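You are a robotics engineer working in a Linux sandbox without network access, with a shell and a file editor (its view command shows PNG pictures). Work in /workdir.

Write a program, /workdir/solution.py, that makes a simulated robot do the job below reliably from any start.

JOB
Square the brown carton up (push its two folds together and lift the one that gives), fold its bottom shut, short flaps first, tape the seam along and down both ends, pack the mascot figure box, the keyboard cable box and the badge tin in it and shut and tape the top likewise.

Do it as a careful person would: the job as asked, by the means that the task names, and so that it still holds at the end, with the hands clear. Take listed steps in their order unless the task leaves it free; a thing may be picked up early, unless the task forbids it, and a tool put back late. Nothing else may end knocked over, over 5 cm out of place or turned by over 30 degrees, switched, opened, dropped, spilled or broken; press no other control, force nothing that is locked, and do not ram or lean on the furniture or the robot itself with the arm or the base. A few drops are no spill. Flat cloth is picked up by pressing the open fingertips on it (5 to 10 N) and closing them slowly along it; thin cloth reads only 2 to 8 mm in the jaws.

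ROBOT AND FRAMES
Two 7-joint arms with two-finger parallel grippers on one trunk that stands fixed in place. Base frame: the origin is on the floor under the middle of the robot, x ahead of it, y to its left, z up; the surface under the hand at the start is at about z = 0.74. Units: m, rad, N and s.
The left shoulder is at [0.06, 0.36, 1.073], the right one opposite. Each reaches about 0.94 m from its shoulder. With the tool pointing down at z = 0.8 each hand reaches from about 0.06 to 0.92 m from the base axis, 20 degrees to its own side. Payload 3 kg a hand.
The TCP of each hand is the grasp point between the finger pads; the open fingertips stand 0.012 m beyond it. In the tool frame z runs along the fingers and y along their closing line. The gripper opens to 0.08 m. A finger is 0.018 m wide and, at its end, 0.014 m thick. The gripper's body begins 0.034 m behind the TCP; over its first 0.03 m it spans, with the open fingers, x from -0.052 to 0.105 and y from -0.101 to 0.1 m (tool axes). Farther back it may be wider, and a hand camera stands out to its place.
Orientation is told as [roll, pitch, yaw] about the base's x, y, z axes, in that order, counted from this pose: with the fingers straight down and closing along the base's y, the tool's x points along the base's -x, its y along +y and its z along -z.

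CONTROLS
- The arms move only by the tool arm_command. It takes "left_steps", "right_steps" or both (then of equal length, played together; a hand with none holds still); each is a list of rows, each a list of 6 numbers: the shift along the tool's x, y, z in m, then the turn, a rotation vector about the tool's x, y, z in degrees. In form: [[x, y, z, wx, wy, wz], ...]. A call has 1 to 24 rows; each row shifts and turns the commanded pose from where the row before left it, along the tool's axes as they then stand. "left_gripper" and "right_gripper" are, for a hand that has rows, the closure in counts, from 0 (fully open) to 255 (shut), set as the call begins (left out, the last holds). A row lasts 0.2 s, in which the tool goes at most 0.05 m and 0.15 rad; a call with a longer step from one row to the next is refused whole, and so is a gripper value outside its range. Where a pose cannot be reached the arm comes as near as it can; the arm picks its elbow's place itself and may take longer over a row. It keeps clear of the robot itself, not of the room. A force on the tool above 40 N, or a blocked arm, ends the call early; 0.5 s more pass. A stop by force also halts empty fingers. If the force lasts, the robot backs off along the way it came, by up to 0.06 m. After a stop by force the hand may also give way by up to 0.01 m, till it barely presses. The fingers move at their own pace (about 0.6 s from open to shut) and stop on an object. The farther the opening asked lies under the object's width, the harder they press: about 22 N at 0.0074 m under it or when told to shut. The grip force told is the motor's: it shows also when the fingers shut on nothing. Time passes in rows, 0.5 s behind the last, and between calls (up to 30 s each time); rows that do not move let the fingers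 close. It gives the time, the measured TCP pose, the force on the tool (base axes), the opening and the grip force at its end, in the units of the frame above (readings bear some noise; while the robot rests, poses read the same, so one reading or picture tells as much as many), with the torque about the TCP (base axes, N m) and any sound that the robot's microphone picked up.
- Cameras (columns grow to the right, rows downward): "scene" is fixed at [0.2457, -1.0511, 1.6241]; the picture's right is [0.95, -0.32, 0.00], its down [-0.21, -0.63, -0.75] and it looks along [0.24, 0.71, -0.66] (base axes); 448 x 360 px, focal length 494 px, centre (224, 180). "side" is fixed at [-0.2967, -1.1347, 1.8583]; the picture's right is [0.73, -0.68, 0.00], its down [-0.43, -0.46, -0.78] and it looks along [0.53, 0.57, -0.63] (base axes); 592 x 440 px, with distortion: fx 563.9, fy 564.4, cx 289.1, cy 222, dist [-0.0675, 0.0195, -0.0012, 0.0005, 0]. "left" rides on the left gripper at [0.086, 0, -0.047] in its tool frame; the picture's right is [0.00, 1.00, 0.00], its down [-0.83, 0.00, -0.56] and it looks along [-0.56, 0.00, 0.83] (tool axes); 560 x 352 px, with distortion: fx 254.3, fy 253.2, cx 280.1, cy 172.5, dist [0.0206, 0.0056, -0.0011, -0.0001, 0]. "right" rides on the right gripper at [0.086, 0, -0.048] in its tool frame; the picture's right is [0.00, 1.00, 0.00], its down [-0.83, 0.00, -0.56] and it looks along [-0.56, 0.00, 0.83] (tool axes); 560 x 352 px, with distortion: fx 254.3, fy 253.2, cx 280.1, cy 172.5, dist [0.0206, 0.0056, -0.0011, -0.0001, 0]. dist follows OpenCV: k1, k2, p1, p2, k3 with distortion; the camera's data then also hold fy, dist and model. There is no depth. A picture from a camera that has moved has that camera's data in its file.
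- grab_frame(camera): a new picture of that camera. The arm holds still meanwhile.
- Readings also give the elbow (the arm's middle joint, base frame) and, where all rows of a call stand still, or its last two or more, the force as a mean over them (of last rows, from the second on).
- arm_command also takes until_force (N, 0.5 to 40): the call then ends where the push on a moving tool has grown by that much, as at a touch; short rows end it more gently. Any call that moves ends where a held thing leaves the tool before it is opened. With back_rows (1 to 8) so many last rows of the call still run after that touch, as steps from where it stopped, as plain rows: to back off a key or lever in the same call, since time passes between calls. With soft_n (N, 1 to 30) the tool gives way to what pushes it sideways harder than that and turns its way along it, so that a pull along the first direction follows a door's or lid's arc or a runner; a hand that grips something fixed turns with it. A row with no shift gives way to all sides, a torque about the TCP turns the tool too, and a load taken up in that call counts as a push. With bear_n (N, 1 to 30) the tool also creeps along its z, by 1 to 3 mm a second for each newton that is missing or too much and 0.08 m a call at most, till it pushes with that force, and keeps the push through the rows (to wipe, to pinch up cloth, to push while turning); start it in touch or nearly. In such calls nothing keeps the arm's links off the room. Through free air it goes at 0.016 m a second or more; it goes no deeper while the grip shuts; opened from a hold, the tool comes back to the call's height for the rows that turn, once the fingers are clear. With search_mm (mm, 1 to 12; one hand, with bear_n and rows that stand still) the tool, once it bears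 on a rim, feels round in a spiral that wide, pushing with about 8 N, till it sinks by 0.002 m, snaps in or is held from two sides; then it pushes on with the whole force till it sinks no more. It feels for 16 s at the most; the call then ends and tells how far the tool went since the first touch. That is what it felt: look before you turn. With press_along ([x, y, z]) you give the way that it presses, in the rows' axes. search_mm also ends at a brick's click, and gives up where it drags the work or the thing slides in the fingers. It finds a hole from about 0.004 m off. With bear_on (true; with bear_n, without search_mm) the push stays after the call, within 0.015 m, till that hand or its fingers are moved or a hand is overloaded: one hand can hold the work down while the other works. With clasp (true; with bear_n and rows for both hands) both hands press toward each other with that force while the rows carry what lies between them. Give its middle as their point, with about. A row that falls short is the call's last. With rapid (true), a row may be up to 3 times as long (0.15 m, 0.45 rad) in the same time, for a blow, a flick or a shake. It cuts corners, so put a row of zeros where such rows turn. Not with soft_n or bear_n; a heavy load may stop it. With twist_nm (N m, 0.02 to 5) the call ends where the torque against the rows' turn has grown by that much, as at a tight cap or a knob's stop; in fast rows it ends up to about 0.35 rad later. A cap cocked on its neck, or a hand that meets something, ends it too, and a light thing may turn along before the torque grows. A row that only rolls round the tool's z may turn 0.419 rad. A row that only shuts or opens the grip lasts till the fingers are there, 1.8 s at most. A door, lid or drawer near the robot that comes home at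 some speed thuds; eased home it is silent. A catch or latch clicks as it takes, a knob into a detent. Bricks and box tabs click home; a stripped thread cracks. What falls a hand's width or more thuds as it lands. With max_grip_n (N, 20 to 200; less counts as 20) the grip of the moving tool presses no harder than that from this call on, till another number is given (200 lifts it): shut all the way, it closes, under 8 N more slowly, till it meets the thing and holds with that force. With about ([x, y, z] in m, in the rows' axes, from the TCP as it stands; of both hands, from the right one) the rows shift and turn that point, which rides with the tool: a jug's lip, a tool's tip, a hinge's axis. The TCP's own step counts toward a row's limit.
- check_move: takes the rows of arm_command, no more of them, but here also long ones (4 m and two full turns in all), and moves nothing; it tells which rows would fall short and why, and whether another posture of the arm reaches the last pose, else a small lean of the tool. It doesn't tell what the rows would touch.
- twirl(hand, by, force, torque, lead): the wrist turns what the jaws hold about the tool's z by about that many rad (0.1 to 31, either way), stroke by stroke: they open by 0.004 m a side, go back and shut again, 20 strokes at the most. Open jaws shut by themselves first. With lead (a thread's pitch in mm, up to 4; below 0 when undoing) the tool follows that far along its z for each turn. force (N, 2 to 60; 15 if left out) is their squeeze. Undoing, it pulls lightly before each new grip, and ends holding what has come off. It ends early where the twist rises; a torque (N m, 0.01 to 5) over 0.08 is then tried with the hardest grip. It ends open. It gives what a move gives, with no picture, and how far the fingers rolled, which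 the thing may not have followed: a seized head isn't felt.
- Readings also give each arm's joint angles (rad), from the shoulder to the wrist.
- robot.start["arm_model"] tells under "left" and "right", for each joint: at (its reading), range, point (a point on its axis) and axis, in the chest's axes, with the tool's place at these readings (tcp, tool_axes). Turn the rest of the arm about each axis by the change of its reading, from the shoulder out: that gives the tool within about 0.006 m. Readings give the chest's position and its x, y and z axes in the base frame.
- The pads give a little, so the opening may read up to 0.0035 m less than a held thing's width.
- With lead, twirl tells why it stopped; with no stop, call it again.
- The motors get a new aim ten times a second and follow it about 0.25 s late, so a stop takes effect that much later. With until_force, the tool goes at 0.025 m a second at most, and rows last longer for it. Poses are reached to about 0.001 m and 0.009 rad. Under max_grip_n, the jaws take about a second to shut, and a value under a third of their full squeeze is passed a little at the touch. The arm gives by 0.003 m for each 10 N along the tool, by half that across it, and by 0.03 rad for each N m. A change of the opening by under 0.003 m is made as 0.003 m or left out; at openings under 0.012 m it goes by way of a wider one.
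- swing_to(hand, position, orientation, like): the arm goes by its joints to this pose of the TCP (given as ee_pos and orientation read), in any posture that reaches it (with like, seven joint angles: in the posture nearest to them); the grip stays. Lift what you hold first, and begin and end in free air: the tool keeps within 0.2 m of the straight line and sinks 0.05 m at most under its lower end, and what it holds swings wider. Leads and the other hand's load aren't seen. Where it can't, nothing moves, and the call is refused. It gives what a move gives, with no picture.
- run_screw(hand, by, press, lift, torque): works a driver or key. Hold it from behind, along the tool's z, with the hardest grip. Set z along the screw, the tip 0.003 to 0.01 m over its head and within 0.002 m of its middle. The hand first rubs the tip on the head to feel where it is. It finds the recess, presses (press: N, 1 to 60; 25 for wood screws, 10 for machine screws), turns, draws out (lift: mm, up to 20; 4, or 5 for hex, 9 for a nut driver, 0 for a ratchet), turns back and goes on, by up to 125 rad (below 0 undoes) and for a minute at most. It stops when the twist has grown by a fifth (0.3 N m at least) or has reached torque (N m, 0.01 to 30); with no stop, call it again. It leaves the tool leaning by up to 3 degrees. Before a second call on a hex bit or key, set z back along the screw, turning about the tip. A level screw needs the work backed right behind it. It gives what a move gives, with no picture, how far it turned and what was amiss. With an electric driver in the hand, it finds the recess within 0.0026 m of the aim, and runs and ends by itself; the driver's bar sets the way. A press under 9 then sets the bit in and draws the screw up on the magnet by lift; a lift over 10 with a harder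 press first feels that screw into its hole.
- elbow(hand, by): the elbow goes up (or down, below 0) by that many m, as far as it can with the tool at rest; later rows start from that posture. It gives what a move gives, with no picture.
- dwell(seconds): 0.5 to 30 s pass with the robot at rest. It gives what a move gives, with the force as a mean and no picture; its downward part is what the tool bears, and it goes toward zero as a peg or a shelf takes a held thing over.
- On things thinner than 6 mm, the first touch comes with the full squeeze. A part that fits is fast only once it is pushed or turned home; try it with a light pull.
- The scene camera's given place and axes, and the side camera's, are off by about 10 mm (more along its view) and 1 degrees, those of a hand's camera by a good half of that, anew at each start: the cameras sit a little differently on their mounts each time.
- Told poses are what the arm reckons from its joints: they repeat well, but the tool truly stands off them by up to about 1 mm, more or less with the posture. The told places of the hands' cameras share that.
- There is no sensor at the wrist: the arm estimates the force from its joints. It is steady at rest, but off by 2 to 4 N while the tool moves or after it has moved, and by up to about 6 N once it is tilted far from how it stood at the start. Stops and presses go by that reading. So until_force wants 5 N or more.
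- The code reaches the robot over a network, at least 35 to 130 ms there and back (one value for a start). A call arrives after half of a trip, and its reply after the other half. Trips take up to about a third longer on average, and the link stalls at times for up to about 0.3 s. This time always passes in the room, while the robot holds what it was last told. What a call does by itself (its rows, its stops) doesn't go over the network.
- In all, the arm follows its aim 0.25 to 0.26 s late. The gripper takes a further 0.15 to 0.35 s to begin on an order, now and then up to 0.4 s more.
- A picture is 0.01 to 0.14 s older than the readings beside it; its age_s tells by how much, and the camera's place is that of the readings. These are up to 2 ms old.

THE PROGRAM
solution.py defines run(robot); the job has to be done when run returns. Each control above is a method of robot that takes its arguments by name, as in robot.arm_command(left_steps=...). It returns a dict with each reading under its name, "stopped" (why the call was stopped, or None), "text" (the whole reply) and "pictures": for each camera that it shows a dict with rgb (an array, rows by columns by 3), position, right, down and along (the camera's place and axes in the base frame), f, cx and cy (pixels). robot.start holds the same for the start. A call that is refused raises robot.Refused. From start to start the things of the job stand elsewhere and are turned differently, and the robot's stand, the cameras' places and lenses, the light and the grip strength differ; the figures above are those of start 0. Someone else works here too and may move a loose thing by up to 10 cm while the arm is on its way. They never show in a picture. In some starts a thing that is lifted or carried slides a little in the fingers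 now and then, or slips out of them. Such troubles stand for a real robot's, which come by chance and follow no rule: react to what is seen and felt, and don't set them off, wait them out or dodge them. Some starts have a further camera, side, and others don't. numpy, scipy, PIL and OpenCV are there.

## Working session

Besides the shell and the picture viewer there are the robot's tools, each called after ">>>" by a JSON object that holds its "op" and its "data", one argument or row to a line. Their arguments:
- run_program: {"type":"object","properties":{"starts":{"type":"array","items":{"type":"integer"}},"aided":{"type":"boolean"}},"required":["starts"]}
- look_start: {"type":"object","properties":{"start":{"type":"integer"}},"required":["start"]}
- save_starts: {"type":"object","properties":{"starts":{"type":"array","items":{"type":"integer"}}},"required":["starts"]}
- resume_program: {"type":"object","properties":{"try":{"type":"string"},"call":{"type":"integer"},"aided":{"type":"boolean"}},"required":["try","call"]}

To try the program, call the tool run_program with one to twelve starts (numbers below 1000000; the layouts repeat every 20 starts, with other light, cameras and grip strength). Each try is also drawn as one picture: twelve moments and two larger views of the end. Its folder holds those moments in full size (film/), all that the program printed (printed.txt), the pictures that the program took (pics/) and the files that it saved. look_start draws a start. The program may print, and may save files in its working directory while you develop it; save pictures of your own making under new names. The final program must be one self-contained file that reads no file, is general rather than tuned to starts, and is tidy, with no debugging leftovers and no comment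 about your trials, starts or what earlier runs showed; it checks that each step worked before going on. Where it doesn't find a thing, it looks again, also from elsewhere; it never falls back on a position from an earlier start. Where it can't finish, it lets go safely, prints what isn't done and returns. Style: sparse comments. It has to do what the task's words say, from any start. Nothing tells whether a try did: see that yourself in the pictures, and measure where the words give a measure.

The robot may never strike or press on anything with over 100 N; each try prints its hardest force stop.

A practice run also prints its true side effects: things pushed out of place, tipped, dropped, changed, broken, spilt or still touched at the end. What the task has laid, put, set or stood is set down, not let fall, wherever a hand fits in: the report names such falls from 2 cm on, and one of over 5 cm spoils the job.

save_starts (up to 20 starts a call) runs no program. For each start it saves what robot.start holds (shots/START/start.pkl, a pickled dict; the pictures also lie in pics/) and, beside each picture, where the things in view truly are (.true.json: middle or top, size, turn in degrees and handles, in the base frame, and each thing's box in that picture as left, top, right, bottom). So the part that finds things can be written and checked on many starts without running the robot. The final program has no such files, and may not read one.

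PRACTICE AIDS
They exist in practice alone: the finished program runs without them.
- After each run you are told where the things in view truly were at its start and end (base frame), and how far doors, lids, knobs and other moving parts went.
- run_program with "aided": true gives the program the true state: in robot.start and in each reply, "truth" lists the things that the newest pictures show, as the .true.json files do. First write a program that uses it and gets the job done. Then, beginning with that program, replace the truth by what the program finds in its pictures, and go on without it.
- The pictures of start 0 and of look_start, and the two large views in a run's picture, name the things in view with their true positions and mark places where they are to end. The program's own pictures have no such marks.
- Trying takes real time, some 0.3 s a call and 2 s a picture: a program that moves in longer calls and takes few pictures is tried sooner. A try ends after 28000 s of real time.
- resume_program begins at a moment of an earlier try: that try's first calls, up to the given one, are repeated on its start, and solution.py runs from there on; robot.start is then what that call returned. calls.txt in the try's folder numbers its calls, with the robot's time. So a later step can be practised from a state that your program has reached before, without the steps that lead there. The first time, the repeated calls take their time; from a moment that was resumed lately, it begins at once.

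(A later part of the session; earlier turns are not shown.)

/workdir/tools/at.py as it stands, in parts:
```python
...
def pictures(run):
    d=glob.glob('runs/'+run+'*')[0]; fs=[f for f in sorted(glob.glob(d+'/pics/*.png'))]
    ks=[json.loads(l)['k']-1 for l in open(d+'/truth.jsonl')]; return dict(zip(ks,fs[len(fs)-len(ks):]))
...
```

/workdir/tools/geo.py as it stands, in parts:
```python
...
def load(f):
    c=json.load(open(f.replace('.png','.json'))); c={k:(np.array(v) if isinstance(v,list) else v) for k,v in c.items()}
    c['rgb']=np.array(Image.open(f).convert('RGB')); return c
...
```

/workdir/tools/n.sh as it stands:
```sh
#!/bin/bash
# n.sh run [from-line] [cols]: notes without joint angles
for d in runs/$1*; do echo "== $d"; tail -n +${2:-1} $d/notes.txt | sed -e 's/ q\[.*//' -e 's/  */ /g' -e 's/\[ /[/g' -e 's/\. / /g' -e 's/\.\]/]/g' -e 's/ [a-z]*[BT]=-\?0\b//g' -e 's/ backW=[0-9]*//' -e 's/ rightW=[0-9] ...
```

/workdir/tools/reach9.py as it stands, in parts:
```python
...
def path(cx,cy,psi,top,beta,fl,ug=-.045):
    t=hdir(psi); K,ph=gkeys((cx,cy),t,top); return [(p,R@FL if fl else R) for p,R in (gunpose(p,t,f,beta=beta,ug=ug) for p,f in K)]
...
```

```bash
cd /workdir && sed -e 's/ C\[.*//' runs/072_start0/notes.txt | cut -c1-150; R=.14 python3 tools/at.py 072 2 .503,-.241 175:.919:scene 195:.919:scene 229:.919:scene 240:.919:left
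```

```text
148 held [ 0.2 -0.7  7.7] | t=233 F[-1.  2. 14.][-2.  1. -4.]
149 [-0.137, -0.042, -48.0]  [ 0.5 -1.  -0.1] 21.800 | t=235 F[-2.  0. 14.][-3.  0. -4.]
150 [-0.114, -0.042, -48.0] rip [ 1.6 -4.3  1.3] 22.200 | t=236 F[-4.  4. 16.][ 2. -7. -4.]
151 [-0.114, -0.006, -48.0] rip [ 1.  -2.5  0.2] 23.000 | t=238 F[-4.  4. 15.][ 0. -3. -6.]
152 [-0.114, 0.001, -42.0]  [ 1.1 -2.   0.5] 23.000 | t=240 F[-4.  4. 15.][-0. -2. -3.]
153 [-0.111, 0.0045, -30.0] rip [ 0.5 -0.8  0.8] 21.800 | t=243 F[-3.  3. 14.][ 0. -1. -1.]
154 [-0.106, 0.005, -22.0]  [ 0.8 -0.4  0.4] 21.800 | t=246 F[-3.  3. 14.][-2.  0.  1.]
155 [-0.09, 0.004, -18.0] rip [ 0.9 -1.   1. ] 22.200 | t=247 F[-3.  3. 14.][-0. -0.  2.]
156 [-0.05, 0.004, -18.0] rip [ 0.2 -0.4  1.1] 22.200 | t=249 F[-3.  3. 14.][-1.  0.  2.]
157 g [-3.7  1.1] [-43.5   1.5 188. ] 22.200  | t=249 F[-3.  3. 14.][-1.  0.  2.]
159 [-0.03, 0.004, -18.0] rip [ 0.2 -1.2  1.1] 22.200 | t=253 F[-2.  3. 10.][-2. -1.  4.]
160 [-0.03, 0.012, -18.0]  [ 1.1  0.1 -0.9] 21.800 | t=253 F[-2.  3. 10.][-2. -0. -5.]
161 [-0.03, 0.018, -18.0]  [ 0.6 -0.3  0.6] 21.800 | t=254 F[-2.  3. 10.][-1.  1. -5.]
162 [-0.03, 0.024, -18.0]  [ 0.5  0.2 -0.3] 21.800 | t=255 F[-2.  3. 10.][-3.  1. -6.]
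163 [-0.03, 0.03, -18.0]  [ 0.2 -0.7 -0. ] 21.800 | t=256 F[-2.  2.  9.][-1.  0. -5.]
164 [-0.03, 0.036, -18.0]  [0.4 0.1 0.2] 21.800 | t=257 F[-2.  2. 10.][-0. -1. -5.]
165 [-0.03, 0.042, -18.0]  [ 1.  -0.8  0.6] 21.800 | t=258 F[-2.  2.  9.][-2.  1. -5.]
166 [-0.03, 0.048, -18.0]  [ 0.8 -0.4  0.2] 21.800 | t=258 F[-2.  3. 10.][-3.  1. -4.]
167 [-0.03, 0.054, -18.0]  [ 0.7 -0.3 -0.1] 21.800 | t=259 F[-2.  3. 10.][-2.  0. -6.]
168 [-0.03, 0.06, -18.0]  [ 0.4 -0.6  0.3] 21.800 | t=260 F[-2.  2.  9.][-2. -1. -6.]
169 [-0.03, 0.066, -18.0]  [ 0.8 -0.4  0.9] 21.800 | t=261 F[-2.  3. 10.][-4.  1. -5.]
170 [-0.03, 0.072, -18.0]  [ 0.3 -1.2  0.6] 21.800 | t=262 F[-2.  2.  9.][-2.  1. -5.]
171 [-0.03, 0.078, -18.0]  [ 0.5 -0.8  0.8] 21.800 | t=262 F[-2.  3. 10.][-3.  0. -4.]
172 [-0.03, 0.084, -18.0]  [ 0.5 -0.5 -0. ] 21.800 | t=263 F[-2.  3. 10.][-2. -0. -7.]
174 [-0.04, 0.02, -18.0]  [ 0.6 -1.1  0.3] 21.800 | t=265 F[-2.  2. 10.][-3.  1. -4.]
175 [-0.04, 0.004, -18.0]  [ 0.9 -0.3  2.4] 21.800 | t=266 F[-2.  2. 10.][-2. -1.  4.]
176 [-0.005, 0.004, -18.0] rip [ 0.  -1.2  1.7] 21.800 | t=267 F[-1.  1.  8.][-0. -1.  4.]
177 [-0.005, 0.006, -34.0]  [ 0.7 -1.2  0.8] 21.800 | t=270 F[-1.  3. 10.][-2.  1. -2.]
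178 [-0.005, 0.006, -38.0]  [ 0.3 -1.1  0.7] 21.800 | t=271 F[-2.  3. 10.][-2.  2. -1.]
179 [-0.005, 0.012, -38.0]  [0.4 0.  0.8] 21.800 | t=272 F[-1.  2.  9.][-4.  1. -4.]
180 [-0.005, 0.016, -38.0]  [-0.1 -1.1  0.3] 21.800 | t=272 F[-2.  2. 10.][-2. -0. -5.]
181 [-0.005, 0.02, -38.0]  [ 0.1 -1.2  0.3] 21.800 | t=273 F[-2.  2.  9.][-0.  0. -5.]
182 [-0.005, 0.024, -38.0]  [ 0.5 -0.8  0.4] 21.800 | t=274 F[-2.  2. 10.][-3. -0. -4.]
183 [-0.005, 0.028, -38.0]  [ 0.4 -0.4  0.9] 21.800 | t=275 F[-2.  2.  9.][-1.  1. -4.]
184 [-0.005, 0.032, -38.0]  [ 0.5 -0.4  0.8] 21.800 | t=276 F[-2.  2. 10.][-2.  1. -5.]
185 [-0.005, 0.036, -38.0]  [ 0.1 -0.6  0.3] 21.800 | t=276 F[-1.  2.  9.][-2.  1. -5.]
186 [-0.005, 0.04, -38.0]  [ 0.6 -1.2  0.6] 21.800 | t=277 F[-2.  2.  9.][-2. -0. -5.]
187 [-0.005, 0.044, -38.0]  [ 0.6 -0.7  1. ] 21.800 | t=278 F[-1.  2.  9.][-2.  0. -5.]
188 [-0.005, 0.048, -38.0]  [ 0.5 -0.6  0.6] 21.800 | t=279 F[-2.  2.  9.][-3.  0. -5.]
189 [-0.005, 0.052, -38.0]  [ 0.4 -0.5  1.1] 21.800 | t=280 F[-2.  2. 10.][-2.  1. -6.]
190 [-0.005, 0.056, -38.0]  [ 0.2 -0.6  1.2] 21.800 | t=281 F[-2.  2. 10.][-4.  1. -4.]
191 [-0.005, 0.06, -38.0]  [ 0.8 -0.7  1.3] 21.800 | t=281 F[-2.  3. 10.][-2.  1. -4.]
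192 [-0.005, 0.064, -38.0]  [ 0.7 -0.7  0.7] 21.800 | t=282 F[-1.  2.  9.][-2.  2. -4.]
193 [-0.005, 0.068, -38.0]  [ 0.4 -1.   1.1] 21.800 | t=283 F[-1.  2. 10.][-2.  2. -4.]
194 [-0.005, 0.072, -38.0]  [ 0.4 -0.6  0.8] 21.800 | t=284 F[-2.  2.  9.][-2.  2. -5.]
195 [-0.005, 0.076, -38.0]  [ 0.1 -1.6  1.3] 21.800 | t=285 F[-2.  2. 10.][-2.  2. -5.]
196 [-0.005, 0.08, -38.0]  [ 0.1 -1.5  1. ] 21.800 | t=286 F[-1.  2.  9.][-2.  0. -6.]
197 [-0.005, 0.084, -38.0]  [ 0.5 -0.9  0.9] 21.800 | t=286 F[-1.  2.  9.][-2.  0. -6.]
198 [-0.005, 0.088, -38.0]  [ 0.3 -0.7  1.5] 21.800 | t=287 F[-1.  2. 10.][-3.  1. -6.]
200 [-0.015, 0.02, -18.0]  [ 0.7 -1.1  1.4] 21.800 | t=289 F[-1.  2.  9.][-1.  1. -3.]
201 [-0.015, 0.004, -18.0] rip [ 0.9 -1.1  2.8] 21.800 | t=290 F[-2.  3. 10.][-2.  1.  2.]
202 [0.015, 0.004, -18.0] rip [-0.1 -1.5  2.5] 21.800 | t=291 F[-1.  2.  9.][-0. -2.  2.]
203 [0.015, 0.018, -38.0]  [ 0.6 -1.4  1.2] 21.800 | t=293 F[-2.  2. 10.][-2.  2. -4.]
204 [0.02, 0.018, -38.0]  [ 0.1 -0.6  1.5] 21.800 | t=294 F[-1.  2.  9.][-1.  2. -5.]
205 [0.025, 0.018, -38.0]  [-0.1 -0.7  1.2] 21.800 | t=295 F[-1.  2.  9.][-1.  0. -5.]
206 [0.03, 0.018, -38.0]  [ 0.6 -1.1  1.5] 21.800 | t=296 F[-1.  2.  9.][ 0.  0. -4.]
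207 [0.035, 0.018, -38.0]  [ 1.3 -0.7  1.7] 21.800 | t=297 F[-1.  2.  9.][-2.  0. -4.]
208 [0.04, 0.018, -38.0]  [ 0.5 -0.5  1. ] 21.800 | t=298 F[-1.  2.  9.][-2.  2. -4.]
209 [0.045, 0.018, -38.0]  [-0.3 -0.7  1.7] 21.800 | t=298 F[-2.  2. 10.][-1.  1. -5.]
210 [0.05, 0.018, -38.0]  [ 1.  -0.7  1.3] 21.800 | t=299 F[-1.  2. 10.][-2.  0. -4.]
211 [0.055, 0.018, -38.0]  [ 1.4 -0.6  1.8] 21.800 | t=300 F[-1.  2. 10.][-2. -0. -5.]
212 [0.055, 0.022, -39.6]  [ 0.9 -0.9  0.9] 21.800 | t=301 F[-1.  2. 10.][-2.  0. -3.]
213 [0.055, 0.026, -41.2]  [ 0.5 -0.4  1.2] 21.800 | t=302 F[-2.  3. 11.][-2.  3. -4.]
214 [0.055, 0.03, -42.8]  [ 0.7 -0.7  1.5] 21.800 | t=303 F[-2.  2. 10.][-2.  2. -4.]
215 [0.055, 0.034, -44.4]  [ 0.9 -1.3  1.3] 21.800 | t=304 F[-1.  2. 10.][-2.  1. -4.]
216 [0.055, 0.038, -46.0]  [ 1.1 -1.5  1. ] 21.800 | t=304 F[-1.  2. 10.][-2.  2. -3.]
217 [0.055, 0.042, -47.6]  [ 0.4 -0.4  0.6] 21.800 | t=305 F[-2.  3. 10.][-3.  3. -2.]
218 [0.055, 0.046, -49.2]  [ 0.7 -0.7  1.6] 21.800 | t=306 F[-2.  3. 10.][-3.  2. -4.]
219 [0.055, 0.05, -50.8]  [ 0.9 -0.9  0.7] 21.800 | t=307 F[-2.  2. 10.][-3.  1. -5.]
220 [0.055, 0.054, -52.4]  [ 1.  -0.7  1.1] 22.200 | t=308 F[-2.  3. 10.][-2.  1. -6.]
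221 [0.055, 0.058, -54.0]  [ 0.9 -0.3  0.7] 22.600 | t=308 F[-2.  3. 10.][-2.  0. -7.]
222 [0.055, 0.062, -55.6]  [ 0.5 -0.7  0.4] 23.000 | t=309 F[-2.  2.  9.][-2.  0. -6.]
223 [0.055, 0.066, -57.2]  [ 0.5 -1.   1.1] 23.800 | t=310 F[-2.  4. 10.][-2.  2. -6.]
224 [0.055, 0.07, -58.8]  [ 0.7 -0.8  1.1] 24.200 | t=311 F[-2.  2. 10.][-1.  2. -8.]
225 [0.055, 0.074, -60.4]  [ 0.8 -1.1  1. ] 24.600 | t=312 F[-2.  3. 10.][-2.  1. -6.]
226 [0.055, 0.078, -62.0]  [ 0.9 -1.2  1.4] 25.000 | t=313 F[-2.  2. 10.][-1.  1. -7.]
227 [0.055, 0.082, -63.6]  [ 1.2 -0.5  0.8] 25.400 | t=313 F[-2.  2. 10.][-1.  1. -8.]
228 [0.055, 0.086, -65.2]  [ 0.3 -1.1  1.3] 26.100 | t=314 F[-1.  2.  9.][-1.  1. -6.]
230 [-0.19, 0.05, -20.0] snap [ 1.2 -1.4  0.2] 21.800 | t=318 F[-1.  2. 10.][-2.  1. -3.]
```

View /workdir/v/a.png

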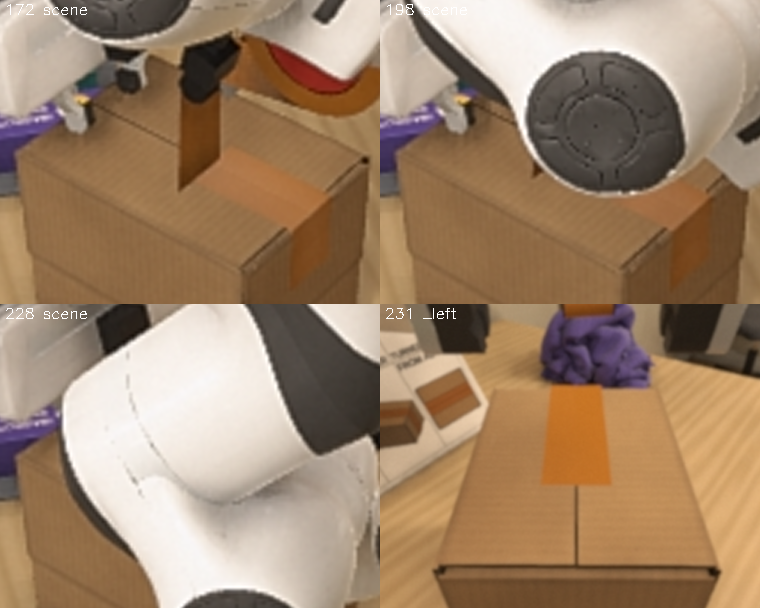

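```bash
cd /workdir; for s in 1 2 7 15; do tools/n.sh 071_start$s 1 170 | grep -E "home|taping|turned|box|TROUBLE|lies" | tail -12; done
```

```text
335 lies [-26.3 19.1 57 ] 175.000 38 | t=526 F[-0 -1 -2][1 1 -1] C[0.397, -0.219, 0.792] 91.0 90 backB=90 frontB=90 leftB=90 leftW=90 rightB=90
344 picked keyboard cable box 0.049 | t=542 F[1 -2 -1][1 4 0] C[0.397, -0.219, 0.792] 91.0 90 backB=90 frontB=90 leftB=90 leftW=90 rightB=90
349 placed keyboard cable box [-36.7 17.2 93.5] | t=556 F[2 -0 1][1 2 2] C[0.398, -0.226, 0.792] 91.0 90 backB=90 frontB=90 leftB=90 leftT=-2 leftW=90 rightB=90 rightT=-1
353 lies [32.8 22.1 23 ] 179.000 0 | t=560 F[1 -2 0][2 2 0] C[0.398, -0.226, 0.792] 90.0 90 backB=90 frontB=90 leftB=90 leftT=-1 leftW=90 rightB=90 rightT=-1
370 lies [13.7 41.7 59 ] 50.000 12 | t=587 F[0 -1 0][0 1 2] C[0.398, -0.226, 0.792] 90.0 90 backB=90 frontB=90 leftB=90 leftT=-1 leftW=90 rightB=90 rightT=-1
376 box (0.475,-0.226,90) | t=593 F[0 -0 1][2 2 1] C[0.398, -0.226, 0.792] 90.0 90 backB=90 frontB=90 leftB=90 leftT=-1 leftW=90 rightB=90 rightT=-1
390 box (0.475,-0.232,91) | t=613 F[-0 -1 -0][1 2 1] C[0.398, -0.234, 0.792] 91.0 90 backB=90 frontB=90 leftB=90 leftT=59 leftW=90 rightB=90 rightT=57
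413 taping (0.487,-0.178,123) 0.028 | t=662 F[2 -2 0][1 2 0] C[0.398, -0.235, 0.792] 92.0 90 backB=90 backT=44 frontB=90 frontT=44 leftB=90 leftT=86 leftW=90 rightB=90 ri
420 turned [-1 0.8 -0.2] [2.2 -1.7 0.8] | t=675 F[-4 4 1][5 -3 1] C[0.426, -0.218, 0.792] 123.0 90 backB=90 backT=43 frontB=90 frontT=43 leftB=90 leftT=86 leftW=90 rightB
428 box (0.490,-0.176,123) | t=684 F[1 -2 -0][1 2 2] C[0.426, -0.218, 0.792] 123.0 90 backB=90 backT=43 frontB=90 frontT=43 leftB=90 leftT=86 leftW=90 rightB=90 rightT=86
486 turned [3.3 2.1 -0.4] [-2 -0.8 -0.5] | t=774 F[6 2 -2][-4 -1 1] C[0.428, -0.08, 0.793] 34.0 90 backB=90 backT=90 frontB=90 frontT=90 leftB=90 leftT=90 leftW=90 rightB
490 TROUBLE stopped in row 5 (left hand): the force on the tool passed its limit at 45 N (the readings are from after the stop); the commanded pose is now the measured on
302 lies [-23.2 17.1 27 ] -179.000 6 | t=477 F[2 -2 -3][-0 0 -0] C[0.419, -0.138, 0.792] 91.0 90 backB=90 frontB=90 leftB=90 leftW=90 rightB=90
311 picked keyboard cable box 0.048 | t=492 F[-1 -2 -3][-0 1 -0] C[0.419, -0.138, 0.792] 91.0 90 backB=90 frontB=90 leftB=90 leftW=90 rightB=90
315 placed keyboard cable box [-38.1 16.4 93.6] | t=504 F[2 -0 0][1 -0 -1] C[0.416, -0.148, 0.792] 93.0 90 backB=90 frontB=90 leftB=90 leftT=-3 leftW=90 rightB=90 rightT=
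319 lies [31 26.1 23 ] -177.000 0 | t=508 F[2 -2 -2][-0 1 -1] C[0.416, -0.148, 0.792] 93.0 90 backB=90 frontB=90 leftB=90 leftT=-2 leftW=90 rightB=90 rightT=-2
336 lies [-2 40.7 61 ] 136.000 6 | t=537 F[2 -2 -0][-0 0 0] C[0.416, -0.148, 0.792] 93.0 90 backB=90 frontB=90 leftB=90 leftT=-2 leftW=90 rightB=90 rightT=-2
342 box (0.493,-0.144,93) | t=542 F[1 -0 -1][-0 -1 0] C[0.416, -0.148, 0.792] 93.0 90 backB=90 frontB=90 leftB=90 leftT=-2 leftW=90 rightB=90 rightT=-2
356 box (0.494,-0.145,93) | t=562 F[0 -2 -0][1 1 -0] C[0.417, -0.149, 0.792] 93.0 90 backB=90 frontB=90 leftB=90 leftT=62 leftW=90 rightB=90 rightT=62
379 taping (0.463,-0.119,123) 0.031 | t=611 F[0 -1 -1][-0 1 -2] C[0.417, -0.15, 0.792] 93.0 90 backB=90 backT=44 frontB=90 frontT=44 leftB=90 leftT=86 leftW=90 rightB=90 
386 turned [-0.6 1.1 -0.6] [0.5 -1.7 0.3] | t=623 F[-3 3 -1][2 -4 -2] C[0.406, -0.157, 0.792] 123.0 90 backB=90 backT=43 frontB=90 frontT=41 leftB=90 leftT=86 leftW=90 ri
394 box (0.470,-0.115,123) | t=632 F[2 -2 -0][2 0 -1] C[0.406, -0.157, 0.792] 123.0 90 backB=90 backT=42 frontB=90 frontT=41 leftB=90 leftT=86 leftW=90 rightB=90 rightT=8
452 turned [2.2 1.7 0.9] [-1.9 -0.6 -0.3] | t=721 F[2 1 -1][-3 -3 -0] C[0.415, -0.029, 0.792] 33.0 90 backB=90 backT=90 frontB=90 frontT=90 leftB=90 leftT=90 leftW=90 rig
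456 TROUBLE stopped in row 5 (left hand): the force on the tool passed its limit at 43 N (the readings are from after the stop); the commanded pose is now the measured on
326 picked keyboard cable box 0.049 | t=514 F[-1 -0 -3][-1 -2 -2] C[0.385, -0.223, 0.792] 91.0 90 backB=90 frontB=90 leftB=90 leftW=90 rightB=90 rightT=1
330 placed keyboard cable box [-37.7 15.7 94.6] | t=526 F[-1 -1 5][1 0 -3] C[0.385, -0.232, 0.792] 91.0 90 backB=90 frontB=90 leftB=90 leftT=-3 leftW=90 rightB=90 rightT=
334 lies [30.9 21.1 23 ] 1.000 0 | t=530 F[0 -0 2][1 -2 -3] C[0.385, -0.232, 0.792] 91.0 90 backB=90 frontB=90 leftB=90 leftT=-1 leftW=90 rightB=90 rightT=-2
362 lies [13.2 40.5 59 ] -50.000 11 | t=572 F[-2 -1 0][0 -1 -3] C[0.385, -0.232, 0.792] 91.0 90 backB=90 frontB=90 leftB=90 leftT=-1 leftW=90 rightB=90 rightT=-2
368 box (0.462,-0.231,91) | t=577 F[0 -2 1][-0 -1 -2] C[0.385, -0.232, 0.792] 91.0 90 backB=90 frontB=90 leftB=90 leftT=-1 leftW=90 rightB=90 rightT=-2
383 box (0.463,-0.222,91) | t=596 F[0 1 4][-0 -3 -4] C[0.386, -0.223, 0.792] 91.0 90 backB=90 frontB=90 leftB=90 leftT=-1 leftW=90 rightB=90 rightT=-2
397 box (0.464,-0.225,91) | t=616 F[-1 -0 1][2 -0 -3] C[0.387, -0.226, 0.792] 91.0 90 backB=90 frontB=90 leftB=90 leftT=62 leftW=90 rightB=90 rightT=58
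420 taping (0.510,-0.224,123) 0.032 | t=669 F[-1 -1 4][-0 -2 -1] C[0.387, -0.223, 0.792] 91.0 90 backB=90 backT=44 frontB=90 frontT=44 leftB=90 leftT=86 leftW=90 rightB=9
427 turned [-1.4 0.4 0.5] [1.3 -1.3 1 ] | t=683 F[-4 5 1][2 -7 -1] C[0.438, -0.271, 0.792] 123.0 90 backB=90 backT=41 frontB=90 frontT=43 leftB=90 leftT=86 leftW=90 right
435 box (0.502,-0.229,123) | t=694 F[-0 -1 2][1 0 -2] C[0.438, -0.271, 0.792] 123.0 90 backB=90 backT=41 frontB=90 frontT=42 leftB=90 leftT=86 leftW=90 rightB=90 rightT=8
493 turned [2.4 1.3 0.6] [-1.5 -0.7 0.2] | t=784 F[4 1 1][-2 -2 -2] C[0.439, -0.134, 0.792] 35.0 90 backB=90 backT=90 frontB=90 frontT=90 leftB=90 leftT=90 leftW=90 right
497 TROUBLE stopped in row 5 (left hand): the force on the tool passed its limit at 51 N (the readings are from after the stop); the commanded pose is now the measured on
335 lies [-26.3 19.1 57 ] 175.000 38 | t=526 F[-0 -1 -2][1 1 -1] C[0.397, -0.219, 0.792] 91.0 90 backB=90 frontB=90 leftB=90 leftW=90 rightB=90
344 picked keyboard cable box 0.049 | t=542 F[1 -2 -1][1 4 0] C[0.397, -0.219, 0.792] 91.0 90 backB=90 frontB=90 leftB=90 leftW=90 rightB=90
349 placed keyboard cable box [-36.7 17.2 93.5] | t=556 F[2 -0 1][1 2 2] C[0.398, -0.226, 0.792] 91.0 90 backB=90 frontB=90 leftB=90 leftT=-2 leftW=90 rightB=90 rightT=-1
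353 lies [32.8 22.1 23 ] 179.000 0 | t=560 F[1 -2 0][2 2 0] C[0.398, -0.226, 0.792] 90.0 90 backB=90 frontB=90 leftB=90 leftT=-1 leftW=90 rightB=90 rightT=-1
370 lies [13.7 41.7 59 ] 50.000 12 | t=587 F[0 -1 0][0 1 2] C[0.398, -0.226, 0.792] 90.0 90 backB=90 frontB=90 leftB=90 leftT=-1 leftW=90 rightB=90 rightT=-1
376 box (0.475,-0.226,90) | t=593 F[0 -0 1][2 2 1] C[0.398, -0.226, 0.792] 90.0 90 backB=90 frontB=90 leftB=90 leftT=-1 leftW=90 rightB=90 rightT=-1
390 box (0.475,-0.232,91) | t=613 F[-0 -1 -0][1 2 1] C[0.398, -0.234, 0.792] 91.0 90 backB=90 frontB=90 leftB=90 leftT=59 leftW=90 rightB=90 rightT=57
413 taping (0.487,-0.178,123) 0.028 | t=662 F[2 -2 0][1 2 0] C[0.398, -0.235, 0.792] 92.0 90 backB=90 backT=44 frontB=90 frontT=44 leftB=90 leftT=86 leftW=90 rightB=90 ri
420 turned [-1 0.8 -0.2] [2.2 -1.7 0.8] | t=675 F[-4 4 1][5 -3 1] C[0.426, -0.218, 0.792] 123.0 90 backB=90 backT=43 frontB=90 frontT=43 leftB=90 leftT=86 leftW=90 rightB
428 box (0.490,-0.176,123) | t=684 F[1 -2 -0][1 2 2] C[0.426, -0.218, 0.792] 123.0 90 backB=90 backT=43 frontB=90 frontT=43 leftB=90 leftT=86 leftW=90 rightB=90 rightT=86
486 turned [3.3 2.1 -0.4] [-2 -0.8 -0.5] | t=774 F[6 2 -2][-4 -1 1] C[0.428, -0.08, 0.793] 34.0 90 backB=90 backT=90 frontB=90 frontT=90 leftB=90 leftT=90 leftW=90 rightB
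490 TROUBLE stopped in row 5 (left hand): the force on the tool passed its limit at 45 N (the readings are from after the stop); the commanded pose is now the measured on
```

```bash
cd /workdir && cat tools/ba0.py tools/geo.py tools/lay.py tools/mont.py; ls runs/047_start0/pics runs/071_start1/pics | head -40; cat runs/047_start0/pics/$(ls runs/047_start0/pics | grep left.json | tail -1); ls shots | head -30
```

```text
import sys,glob; sys.path.insert(0,'tools')
from geo import *
from scipy.spatial.transform import Rotation as Rot
from scipy.optimize import least_squares
np.set_printoptions(precision=4,suppress=True,linewidth=160)
def K(c): return np.array([[c['f'],0,c['cx']],[0,c['fy'],c['cy']],[0,0,1]])
def axes(c): return Rot.from_matrix(np.column_stack([c['right'],c['down'],c['along']])).as_matrix()
def calib(cs,verbose=True):
    sift=cv2.SIFT_create(contrastThreshold=0.015); F=[]
    for c in cs:
        g=cv2.cvtColor(c['rgb'],cv2.COLOR_RGB2GRAY); m=np.full(g.shape,255,np.uint8); m[260:,:215]=0; m[260:,375:]=0
        k,d=sift.detectAndCompute(g,m); p=np.array([q.pt for q in k])
        n=cv2.undistortPoints(p[:,None]+0.25,K(c),c['dist'])[:,0]; F.append((np.c_[n,np.ones(len(n))],d))
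    M=[]
    for i in range(len(cs)):
        for j in range(i):
            mm=[a for a,b in cv2.BFMatcher().knnMatch(F[i][1],F[j][1],k=2) if a.distance<.75*b.distance]
            for a in mm: M.append((i,j,F[i][0][a.queryIdx],F[j][0][a.trainIdx]))
    I=np.array([m[0] for m in M]);J=np.array([m[1] for m in M]);A=np.array([m[2] for m in M]);B=np.array([m[3] for m in M])
    Rs=np.array([axes(c) for c in cs]);Ps=np.array([c['position'] for c in cs])
    def res(x):
        R=Rs@Rot.from_rotvec(x[:3]).as_matrix(); P=Ps+Rs@x[3:6]
        a=np.einsum('nij,nj->ni',R[I],A);b=np.einsum('nij,nj->ni',R[J],B);t=P[I]-P[J]
        t=t/np.linalg.norm(t,axis=1)[:,None]
        na=np.cross(t,a);nb=np.cross(t,b)
        return 254*np.sum(na*b,1)/np.sqrt(np.sum(na*na,1)+np.sum(nb*nb,1))
    x=np.zeros(6)
    for s in (3,1,.5):
        x=least_squares(lambda x:np.r_[res(x),x[:3]/.02,x[3:]/.01],x,loss='cauchy',f_scale=s,x_scale=.01).x
    r=res(x); ok=abs(r)<1.5
    if verbose: print(len(r),ok.sum(),r[ok].std(),np.degrees(x[:3]),x[3:]*1000,[(i,j,int((ok&(I==i)&(J==j)).sum())) for i in range(len(cs)) for j in range(i) if (ok&(I==i)&(J==j)).sum()>5])
    return x
def fix(c,x):
    c=dict(c);R=axes(c);c['position']=c['position']+R@x[3:6];R=R@Rot.from_rotvec(x[:3]).as_matrix()
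    c['right'],c['down'],c['along']=R.T;return c
if __name__=='__main__':
    from mont import mont
    d='runs/002_start0/pics/'
    cs={k:load(d+f'{k:03d}_right.png') for k in (0,3,5,8,10,12,15,17,20)}
    x=calib(list(cs.values())); np.save('v/x0.npy',x)
    cs={k:fix(c,x) for k,c in cs.items()}
    a=np.radians(10); u=np.array([np.cos(a),np.sin(a),0]); v=np.array([-np.sin(a),np.cos(a),0])
    ims=[ortho(cs[10],np.array([.535,-.525,.795]),u,v,(-.17,.17),(-.08,.08),0.0004),
    ortho(cs[15],np.array([.535,-.525,.784]),u,v,(-.17,.17),(-.08,.08),0.0004)]
    for k in (10,12,17,20): ims.append(ortho(cs[k],np.array([.535,-.525,.795]),u,v,(.04,.176),(-.07,-0.006),0.00016))
    mont(ims,'v/a.png',2)
import json, numpy as np, cv2
from PIL import Image, ImageDraw
def load(f):
    c=json.load(open(f.replace('.png','.json'))); c={k:(np.array(v) if isinstance(v,list) else v) for k,v in c.items()}
    c['rgb']=np.array(Image.open(f).convert('RGB')); return c
def proj(c,P):
    P=np.asarray(P,float); d=P-c['position']
    z=d@c['along']; x=d@c['right']/z; y=d@c['down']/z
    if 'dist' in c:
        k1,k2,p1,p2,k3=c['dist']; r2=x*x+y*y; s=1+k1*r2+k2*r2**2+k3*r2**3
        x,y=x*s+2*p1*x*y+p2*(r2+2*x*x), y*s+p1*(r2+2*y*y)+2*p2*x*y
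    return np.stack([c['f']*x+c['cx'],c.get('fy',c['f'])*y+c['cy']],-1)
def ortho(c,o,u,v,ur,vr,res=0.0005,grid=0.01):
    us=np.arange(ur[0],ur[1],res); vs=np.arange(vr[1],vr[0],-res)
    U,Vv=np.meshgrid(us,vs); P=o+U[...,None]*u+Vv[...,None]*v
    m=proj(c,P).astype(np.float32)
    im=Image.fromarray(cv2.remap(c['rgb'],m[...,0],m[...,1],cv2.INTER_CUBIC)); d=ImageDraw.Draw(im,'RGBA')
    if grid:
        for k in range(int(np.ceil(ur[0]/grid)),int(ur[1]/grid)+1):
            x=(k*grid-ur[0])/res; d.line([x,0,x,im.height],fill=(0,255,255,130 if k%5==0 else 45)); 
            if k%2==0: d.text((x+1,0),str(round(k*grid*1000)),fill=(0,0,255))
        for k in range(int(np.ceil(vr[0]/grid)),int(vr[1]/grid)+1):
            y=(vr[1]-k*grid)/res; d.line([0,y,im.width,y],fill=(0,255,255,130 if k%5==0 else 45)); 
            if k%2==0: d.text((0,y),str(round(k*grid*1000)),fill=(0,0,255))
    return im
import json,glob,sys,numpy as np
sys.path.insert(0,'tools')
from PIL import Image,ImageDraw
import map as M0
def folder(s): return glob.glob(f'runs/04[789]_start{s}')[0]
def things(s):
    T=M0.things(s)
    for l in open(folder(s)+'/truth.jsonl'):
        for t in json.loads(l)['things'] or []: T[t['name']]=t
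    return T
def edge(s): return round(things(s)['purple lead']['centre'][0]-0.305,3)
if __name__=='__main__':
  for s in range(20):
    T=things(s); t=T['brown carton inside']; a=np.radians(t['yaw']);A=np.array([np.cos(a),np.sin(a)]);B=np.array([-A[1],A[0]]);c=np.array(t['top'][:2])+.045*B+.075*A
    g=T['red tape gun']; b=T['keyboard cable box']; l=T.get('carton leaflet'); y0=T['purple lead']['centre'][1]-.345; e=edge(s)
    o=np.array([e,y0])
    f=lambda p:'(%4.0f,%4.0f)'%tuple((np.array(p[:2])-o)*1000)
    print(f"{s:2d} edge {e:.2f} y0 {y0:5.2f} flat {f(c)} {t['yaw']:5.0f} gun {f(g['centre'])} {g['yaw']:3.0f} board {f(b['centre'])} {b['yaw']:5.0f}", f"leaf {f(l['centre'])} {l['yaw']:.0f} {l['size']}" if l else '')
import sys
from PIL import Image, ImageDraw
def mont(files,out,cols=2,scale=1.0,labels=None):
    ims=[Image.open(f).convert('RGB') if isinstance(f,str) else f for f in files]
    ims=[i.resize((int(i.width*scale),int(i.height*scale)),Image.LANCZOS) for i in ims]
    w=max(i.width for i in ims);h=max(i.height for i in ims)
    rows=(len(ims)+cols-1)//cols
    M=Image.new('RGB',(w*cols,h*rows))
    for k,i in enumerate(ims):
        if labels:
            d=ImageDraw.Draw(i); d.rectangle([0,0,7*len(labels[k])+4,12],fill=(0,0,0)); d.text((2,0),labels[k],fill=(255,255,0))
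        M.paste(i,((k%cols)*w,(k//cols)*h))
    M.save(out)
if __name__=='__main__':
    out=sys.argv[1];cols=int(sys.argv[2]);sc=float(sys.argv[3]);fs=sys.argv[4:]
    mont(fs,out,cols,sc,['/'.join(f.split('/')[-3:]) for f in fs])
runs/047_start0/pics:
000_left.json
000_left.png
000_right.json
000_right.png
000_scene.json
000_scene.png
000_side.json
000_side.png
003_left.json
003_left.png
004_right.json
004_right.png
007_left.json
007_left.png
008_right.json
008_right.png
010_left.json
010_left.png
011_right.json
011_right.png
013_left.json
013_left.png
014_right.json
014_right.png
017_left.json
017_left.png
018_right.json
018_right.png

runs/071_start1/pics:
000_left.json
000_left.png
000_right.json
000_right.png
000_scene.json
000_scene.png
000_side.json
000_side.png
003_left.json
{"position": [0.5991, 0.3794, 1.1797], "right": [0.9817, -0.1899, -0.017], "down": [-0.1313, -0.7382, 0.6617], "along": [-0.1382, -0.6473, -0.7496], "f": 254.3, "cx": 280.1, "cy": 172.5, "fy": 253.2, "dist": [0.0206, 0.0056, -0.0011, -0.0001, 0], "model": "radial", "age_s": 0.116}0
1
10
11
12
13
14
15
16
17
18
19
2
3
4
5
6
7
8
9
```

```bash
cd /workdir && python3 - <<'E'
import glob,sys,cv2,numpy as np
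ds=sorted(glob.glob('runs/04[789]_start*'),key=lambda d:int(d.split('start')[1]))
im=[]
for d in ds:
    f=sorted(glob.glob(d+'/pics/*right.png'))
    i=cv2.resize(cv2.rotate(cv2.imread(f[1]),cv2.ROTATE_180),None,fx=.55,fy=.55,interpolation=cv2.INTER_AREA); cv2.putText(i,d.split('start')[1],(4,14),0,.5,(255,255,255)); im.append(i)
cv2.imwrite('v/a.png',np.vstack([np.hstack(im[i:i+4]) for i in range(0,20,4)]))
E
```

```text
(no output)
```

View /workdir/v/a.png

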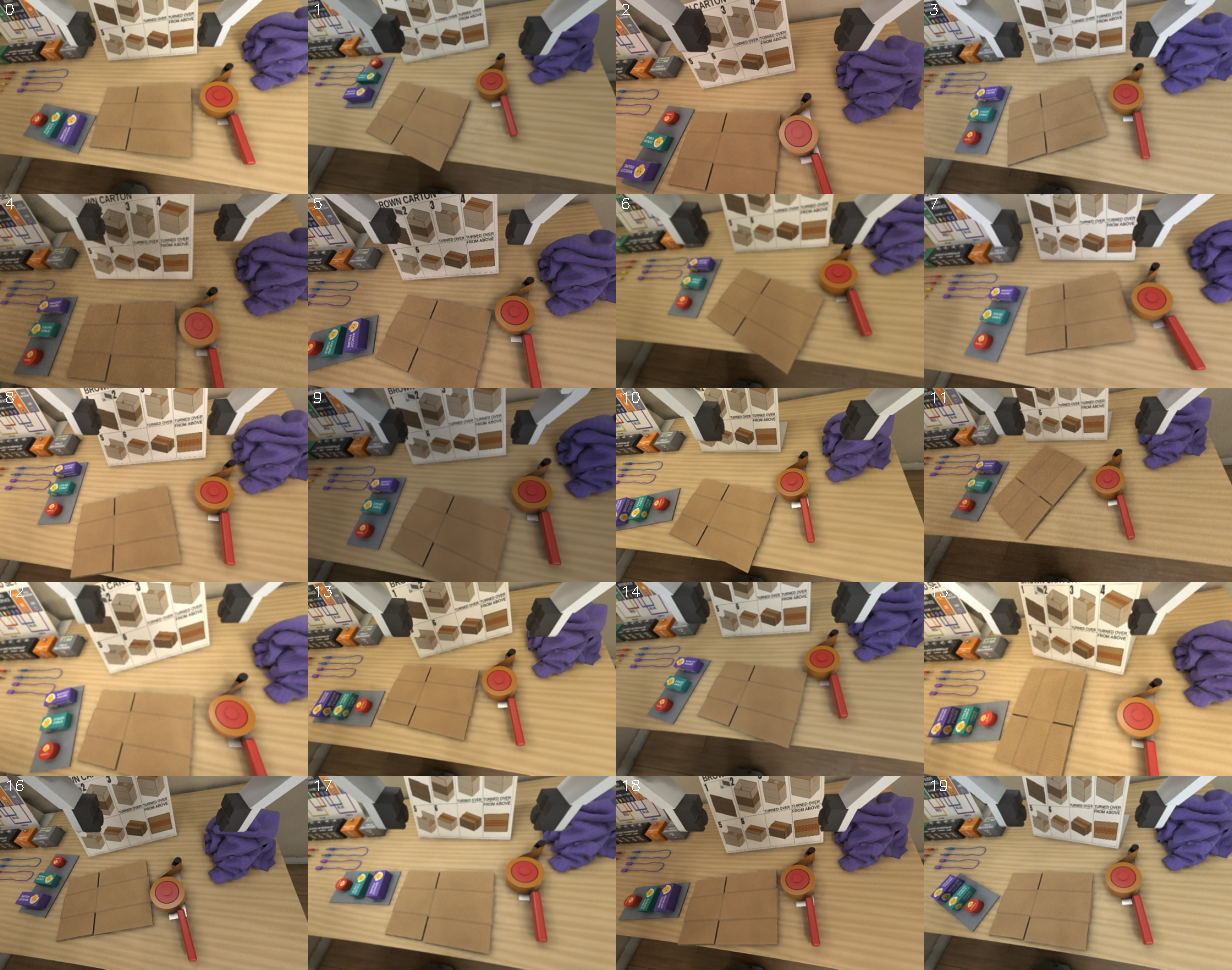

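```bash
cd /workdir && python3 - <<'E'
import glob,sys,cv2,json,numpy as np
sys.path.insert(0,'tools'); from at import pictures
P=pictures('071_start1/'[:-1]); L=[json.loads(l) for l in open('runs/071_start1/looks.jsonl')]
print([(l[0][:4],l[1],l[4:] and l[4][1]) for l in L if l[0]=='box'])
print(sorted(P)[:20], P[sorted(P)[0]])
B=[l for l in L if l[0]=='box']
im=[]
for l in [B[0],B[-7],B[-4],B[-1]]:
    for k in l[1]:
        k=min(P,key=lambda q:abs(q-k)); i=cv2.rotate(cv2.imread(P[k]),cv2.ROTATE_180); cv2.putText(i,str(k),(4,14),0,.5,(255,255,255)); im.append(i)
im+=[im[0]*0]*(len(im)%2)
cv2.imwrite('v/a.png',np.vstack([np.hstack(im[i:i+2]) for i in range(0,len(im),2)]))
E
```

```text
[('box', [33, 34], 'open'), ('box', [48, 49], 'open'), ('box', [62, 63], 'shorts'), ('box', [99, 100], 'ajar'), ('box', [172, 173], 'shut'), ('box', [229, 230], 'shut'), ('box', [262, 263], 'open'), ('box', [277, 278], 'open'), ('box', [287], 'open'), ('box', [304], 'open'), ('box', [321], 'open'), ('box', [333, 334], 'open'), ('box', [347, 348], 'shorts'), ('box', [385, 386], 'ajar')]
[2, 3, 5, 6, 8, 9, 11, 12, 14, 15, 17, 18, 26, 27, 34, 35, 42, 43, 57, 58] runs/071_start15/pics/003_left.pngTraceback (most recent call last):
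  File "<stdin>", line 12, in <module>
    return _nx.concatenate(arrs, 0, dtype=dtype, casting=casting)
           ~~~~~~~~~~~~~~~^^^^^^^^^^^^^^^^^^^^^^^^^^^^^^^^^^^^^^^
ValueError: all the input array dimensions except for the concatenation axis must match exactly, but along dimension 1, the array at index 0 has size 1120 and the array at index 1 has size 896
```

View /workdir/v/a.png

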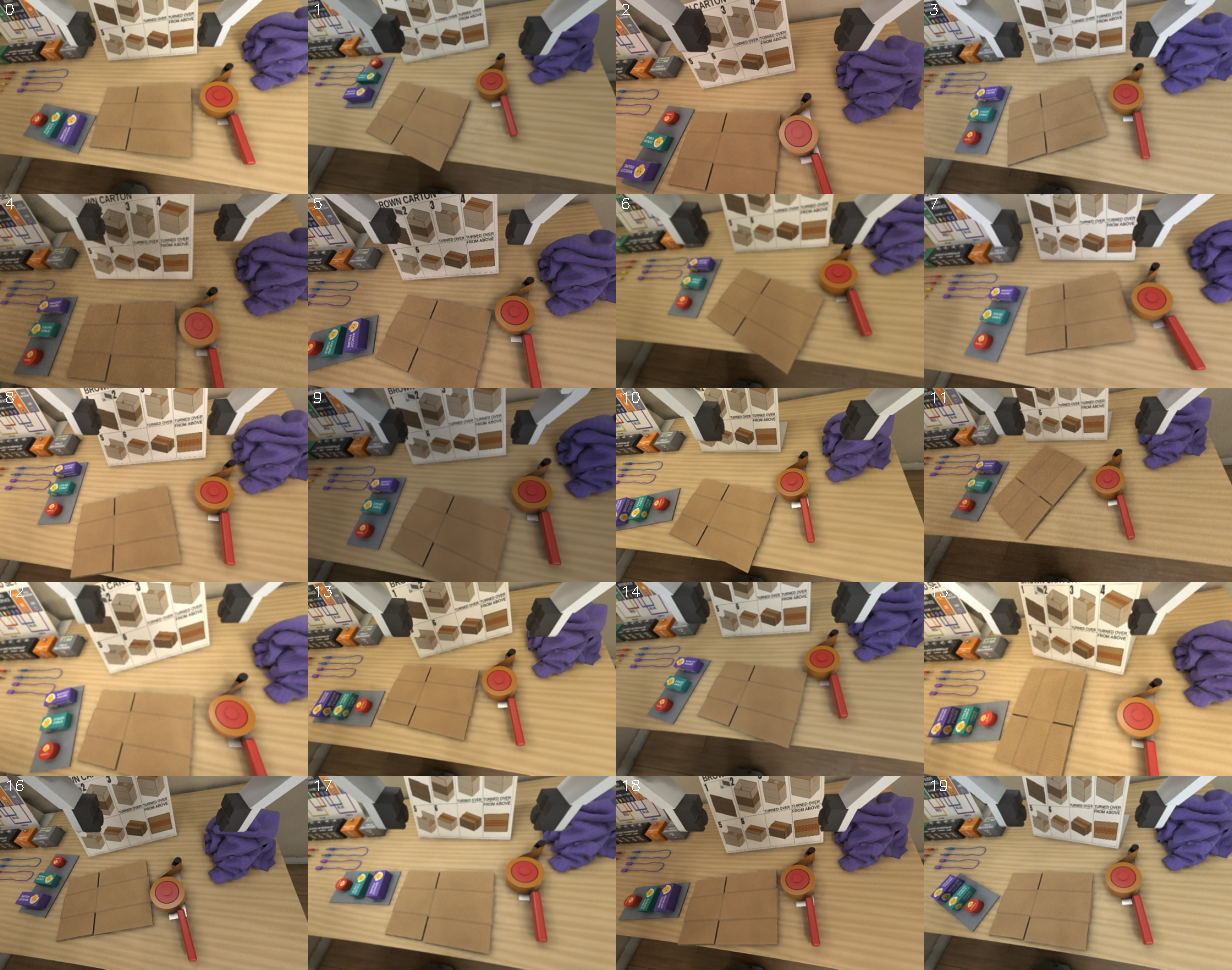

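```bash
cd /workdir && sed -i "s|d=glob.glob('runs/'+run+'\*')\[0\]|d=('runs/'+run) if os.path.isdir('runs/'+run) else glob.glob('runs/'+run+'*')[0]|" tools/at.py && cat > tools/data.py <<'E'
import glob,json,os,cv2,numpy as np
class Run:
    def __init__(s,name):
        s.d='runs/'+name if os.path.isdir('runs/'+name) else glob.glob('runs/'+name+'*')[0]
        fs=sorted(glob.glob(s.d+'/pics/*.png'),key=lambda f:int(os.path.basename(f).split('_')[0])); s.log=[json.loads(l) for l in open(s.d+'/truth.jsonl')]
        ks=[l['k']-1 for l in s.log]; s.files=dict(zip(ks,fs[len(fs)-len(ks):])); s.truth={l['k']-1:{t['name']:t for t in l['things'] or []} for l in s.log}
        s.looks=[json.loads(l) for l in open(s.d+'/looks.jsonl')] if os.path.exists(s.d+'/looks.jsonl') else []
    def cam(s,k): return s.files[k].split('_')[-1][:-4]
    def picture(s,k):
        f=s.files[k]; c=json.load(open(f[:-4]+'.json')); c['rgb']=cv2.imread(f)[...,::-1].copy(); return c
def sheet(ims,cols,scale=1,out='v/a.png',flip=True,labels=None):
    o=[]
    for k,i in enumerate(ims):
        i=np.ascontiguousarray(i[...,::-1] if i.ndim==3 else np.dstack([i]*3)).astype(np.uint8)
        if flip: i=cv2.rotate(i,cv2.ROTATE_180)
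        if scale!=1: i=cv2.resize(i,None,fx=scale,fy=scale,interpolation=cv2.INTER_AREA if scale<1 else cv2.INTER_CUBIC)
        if labels: cv2.putText(i,str(labels[k]),(4,14),0,.5,(255,255,255))
        o.append(i)
    h,w=max(i.shape[0] for i in o),max(i.shape[1] for i in o); o=[np.pad(i,((0,h-i.shape[0]),(0,w-i.shape[1]),(0,0))) for i in o]
    o+=[o[0]*0]*(-len(o)%cols); cv2.imwrite(out,np.vstack([np.hstack(o[i:i+cols]) for i in range(0,len(o),cols)]))
E
rm v/a.png; python3 - <<'E'
import sys; sys.path.insert(0,'tools'); from data import *
R=Run('071_start1'); B=[l for l in R.looks if l[0]=='box']
ks=[k for l in [B[0],B[4],B[-2],B[-1]] for k in l[1]]
sheet([R.picture(k)['rgb'] for k in ks],2,labels=ks)
E
```

```text
Traceback (most recent call last):
  File "<stdin>", line 4, in <module>
  File "/workdir/tools/data.py", line 10, in picture
    f=s.files[k]; c=json.load(open(f[:-4]+'.json')); c['rgb']=cv2.imread(f)[...,::-1].copy(); return c
      ~~~~~~~^^^
KeyError: 34
```

View /workdir/v/a.png

```text
The path /workdir/v/a.png does not exist. Please provide a valid path.
```

```bash
cd /workdir && sed -i "s/l\['k'\]-1/l['k']/g" tools/data.py; python3 - <<'E'
import sys; sys.path.insert(0,'tools'); from data import *
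R=Run('071_start1'); B=[l for l in R.looks if l[0]=='box']
ks=[k for l in [B[0],B[4],B[-2],B[-1]] for k in l[1]]
sheet([R.picture(k)['rgb'] for k in ks],2,labels=[(k,R.cam(k)) for k in ks])
E
```

```text
(no output)
```

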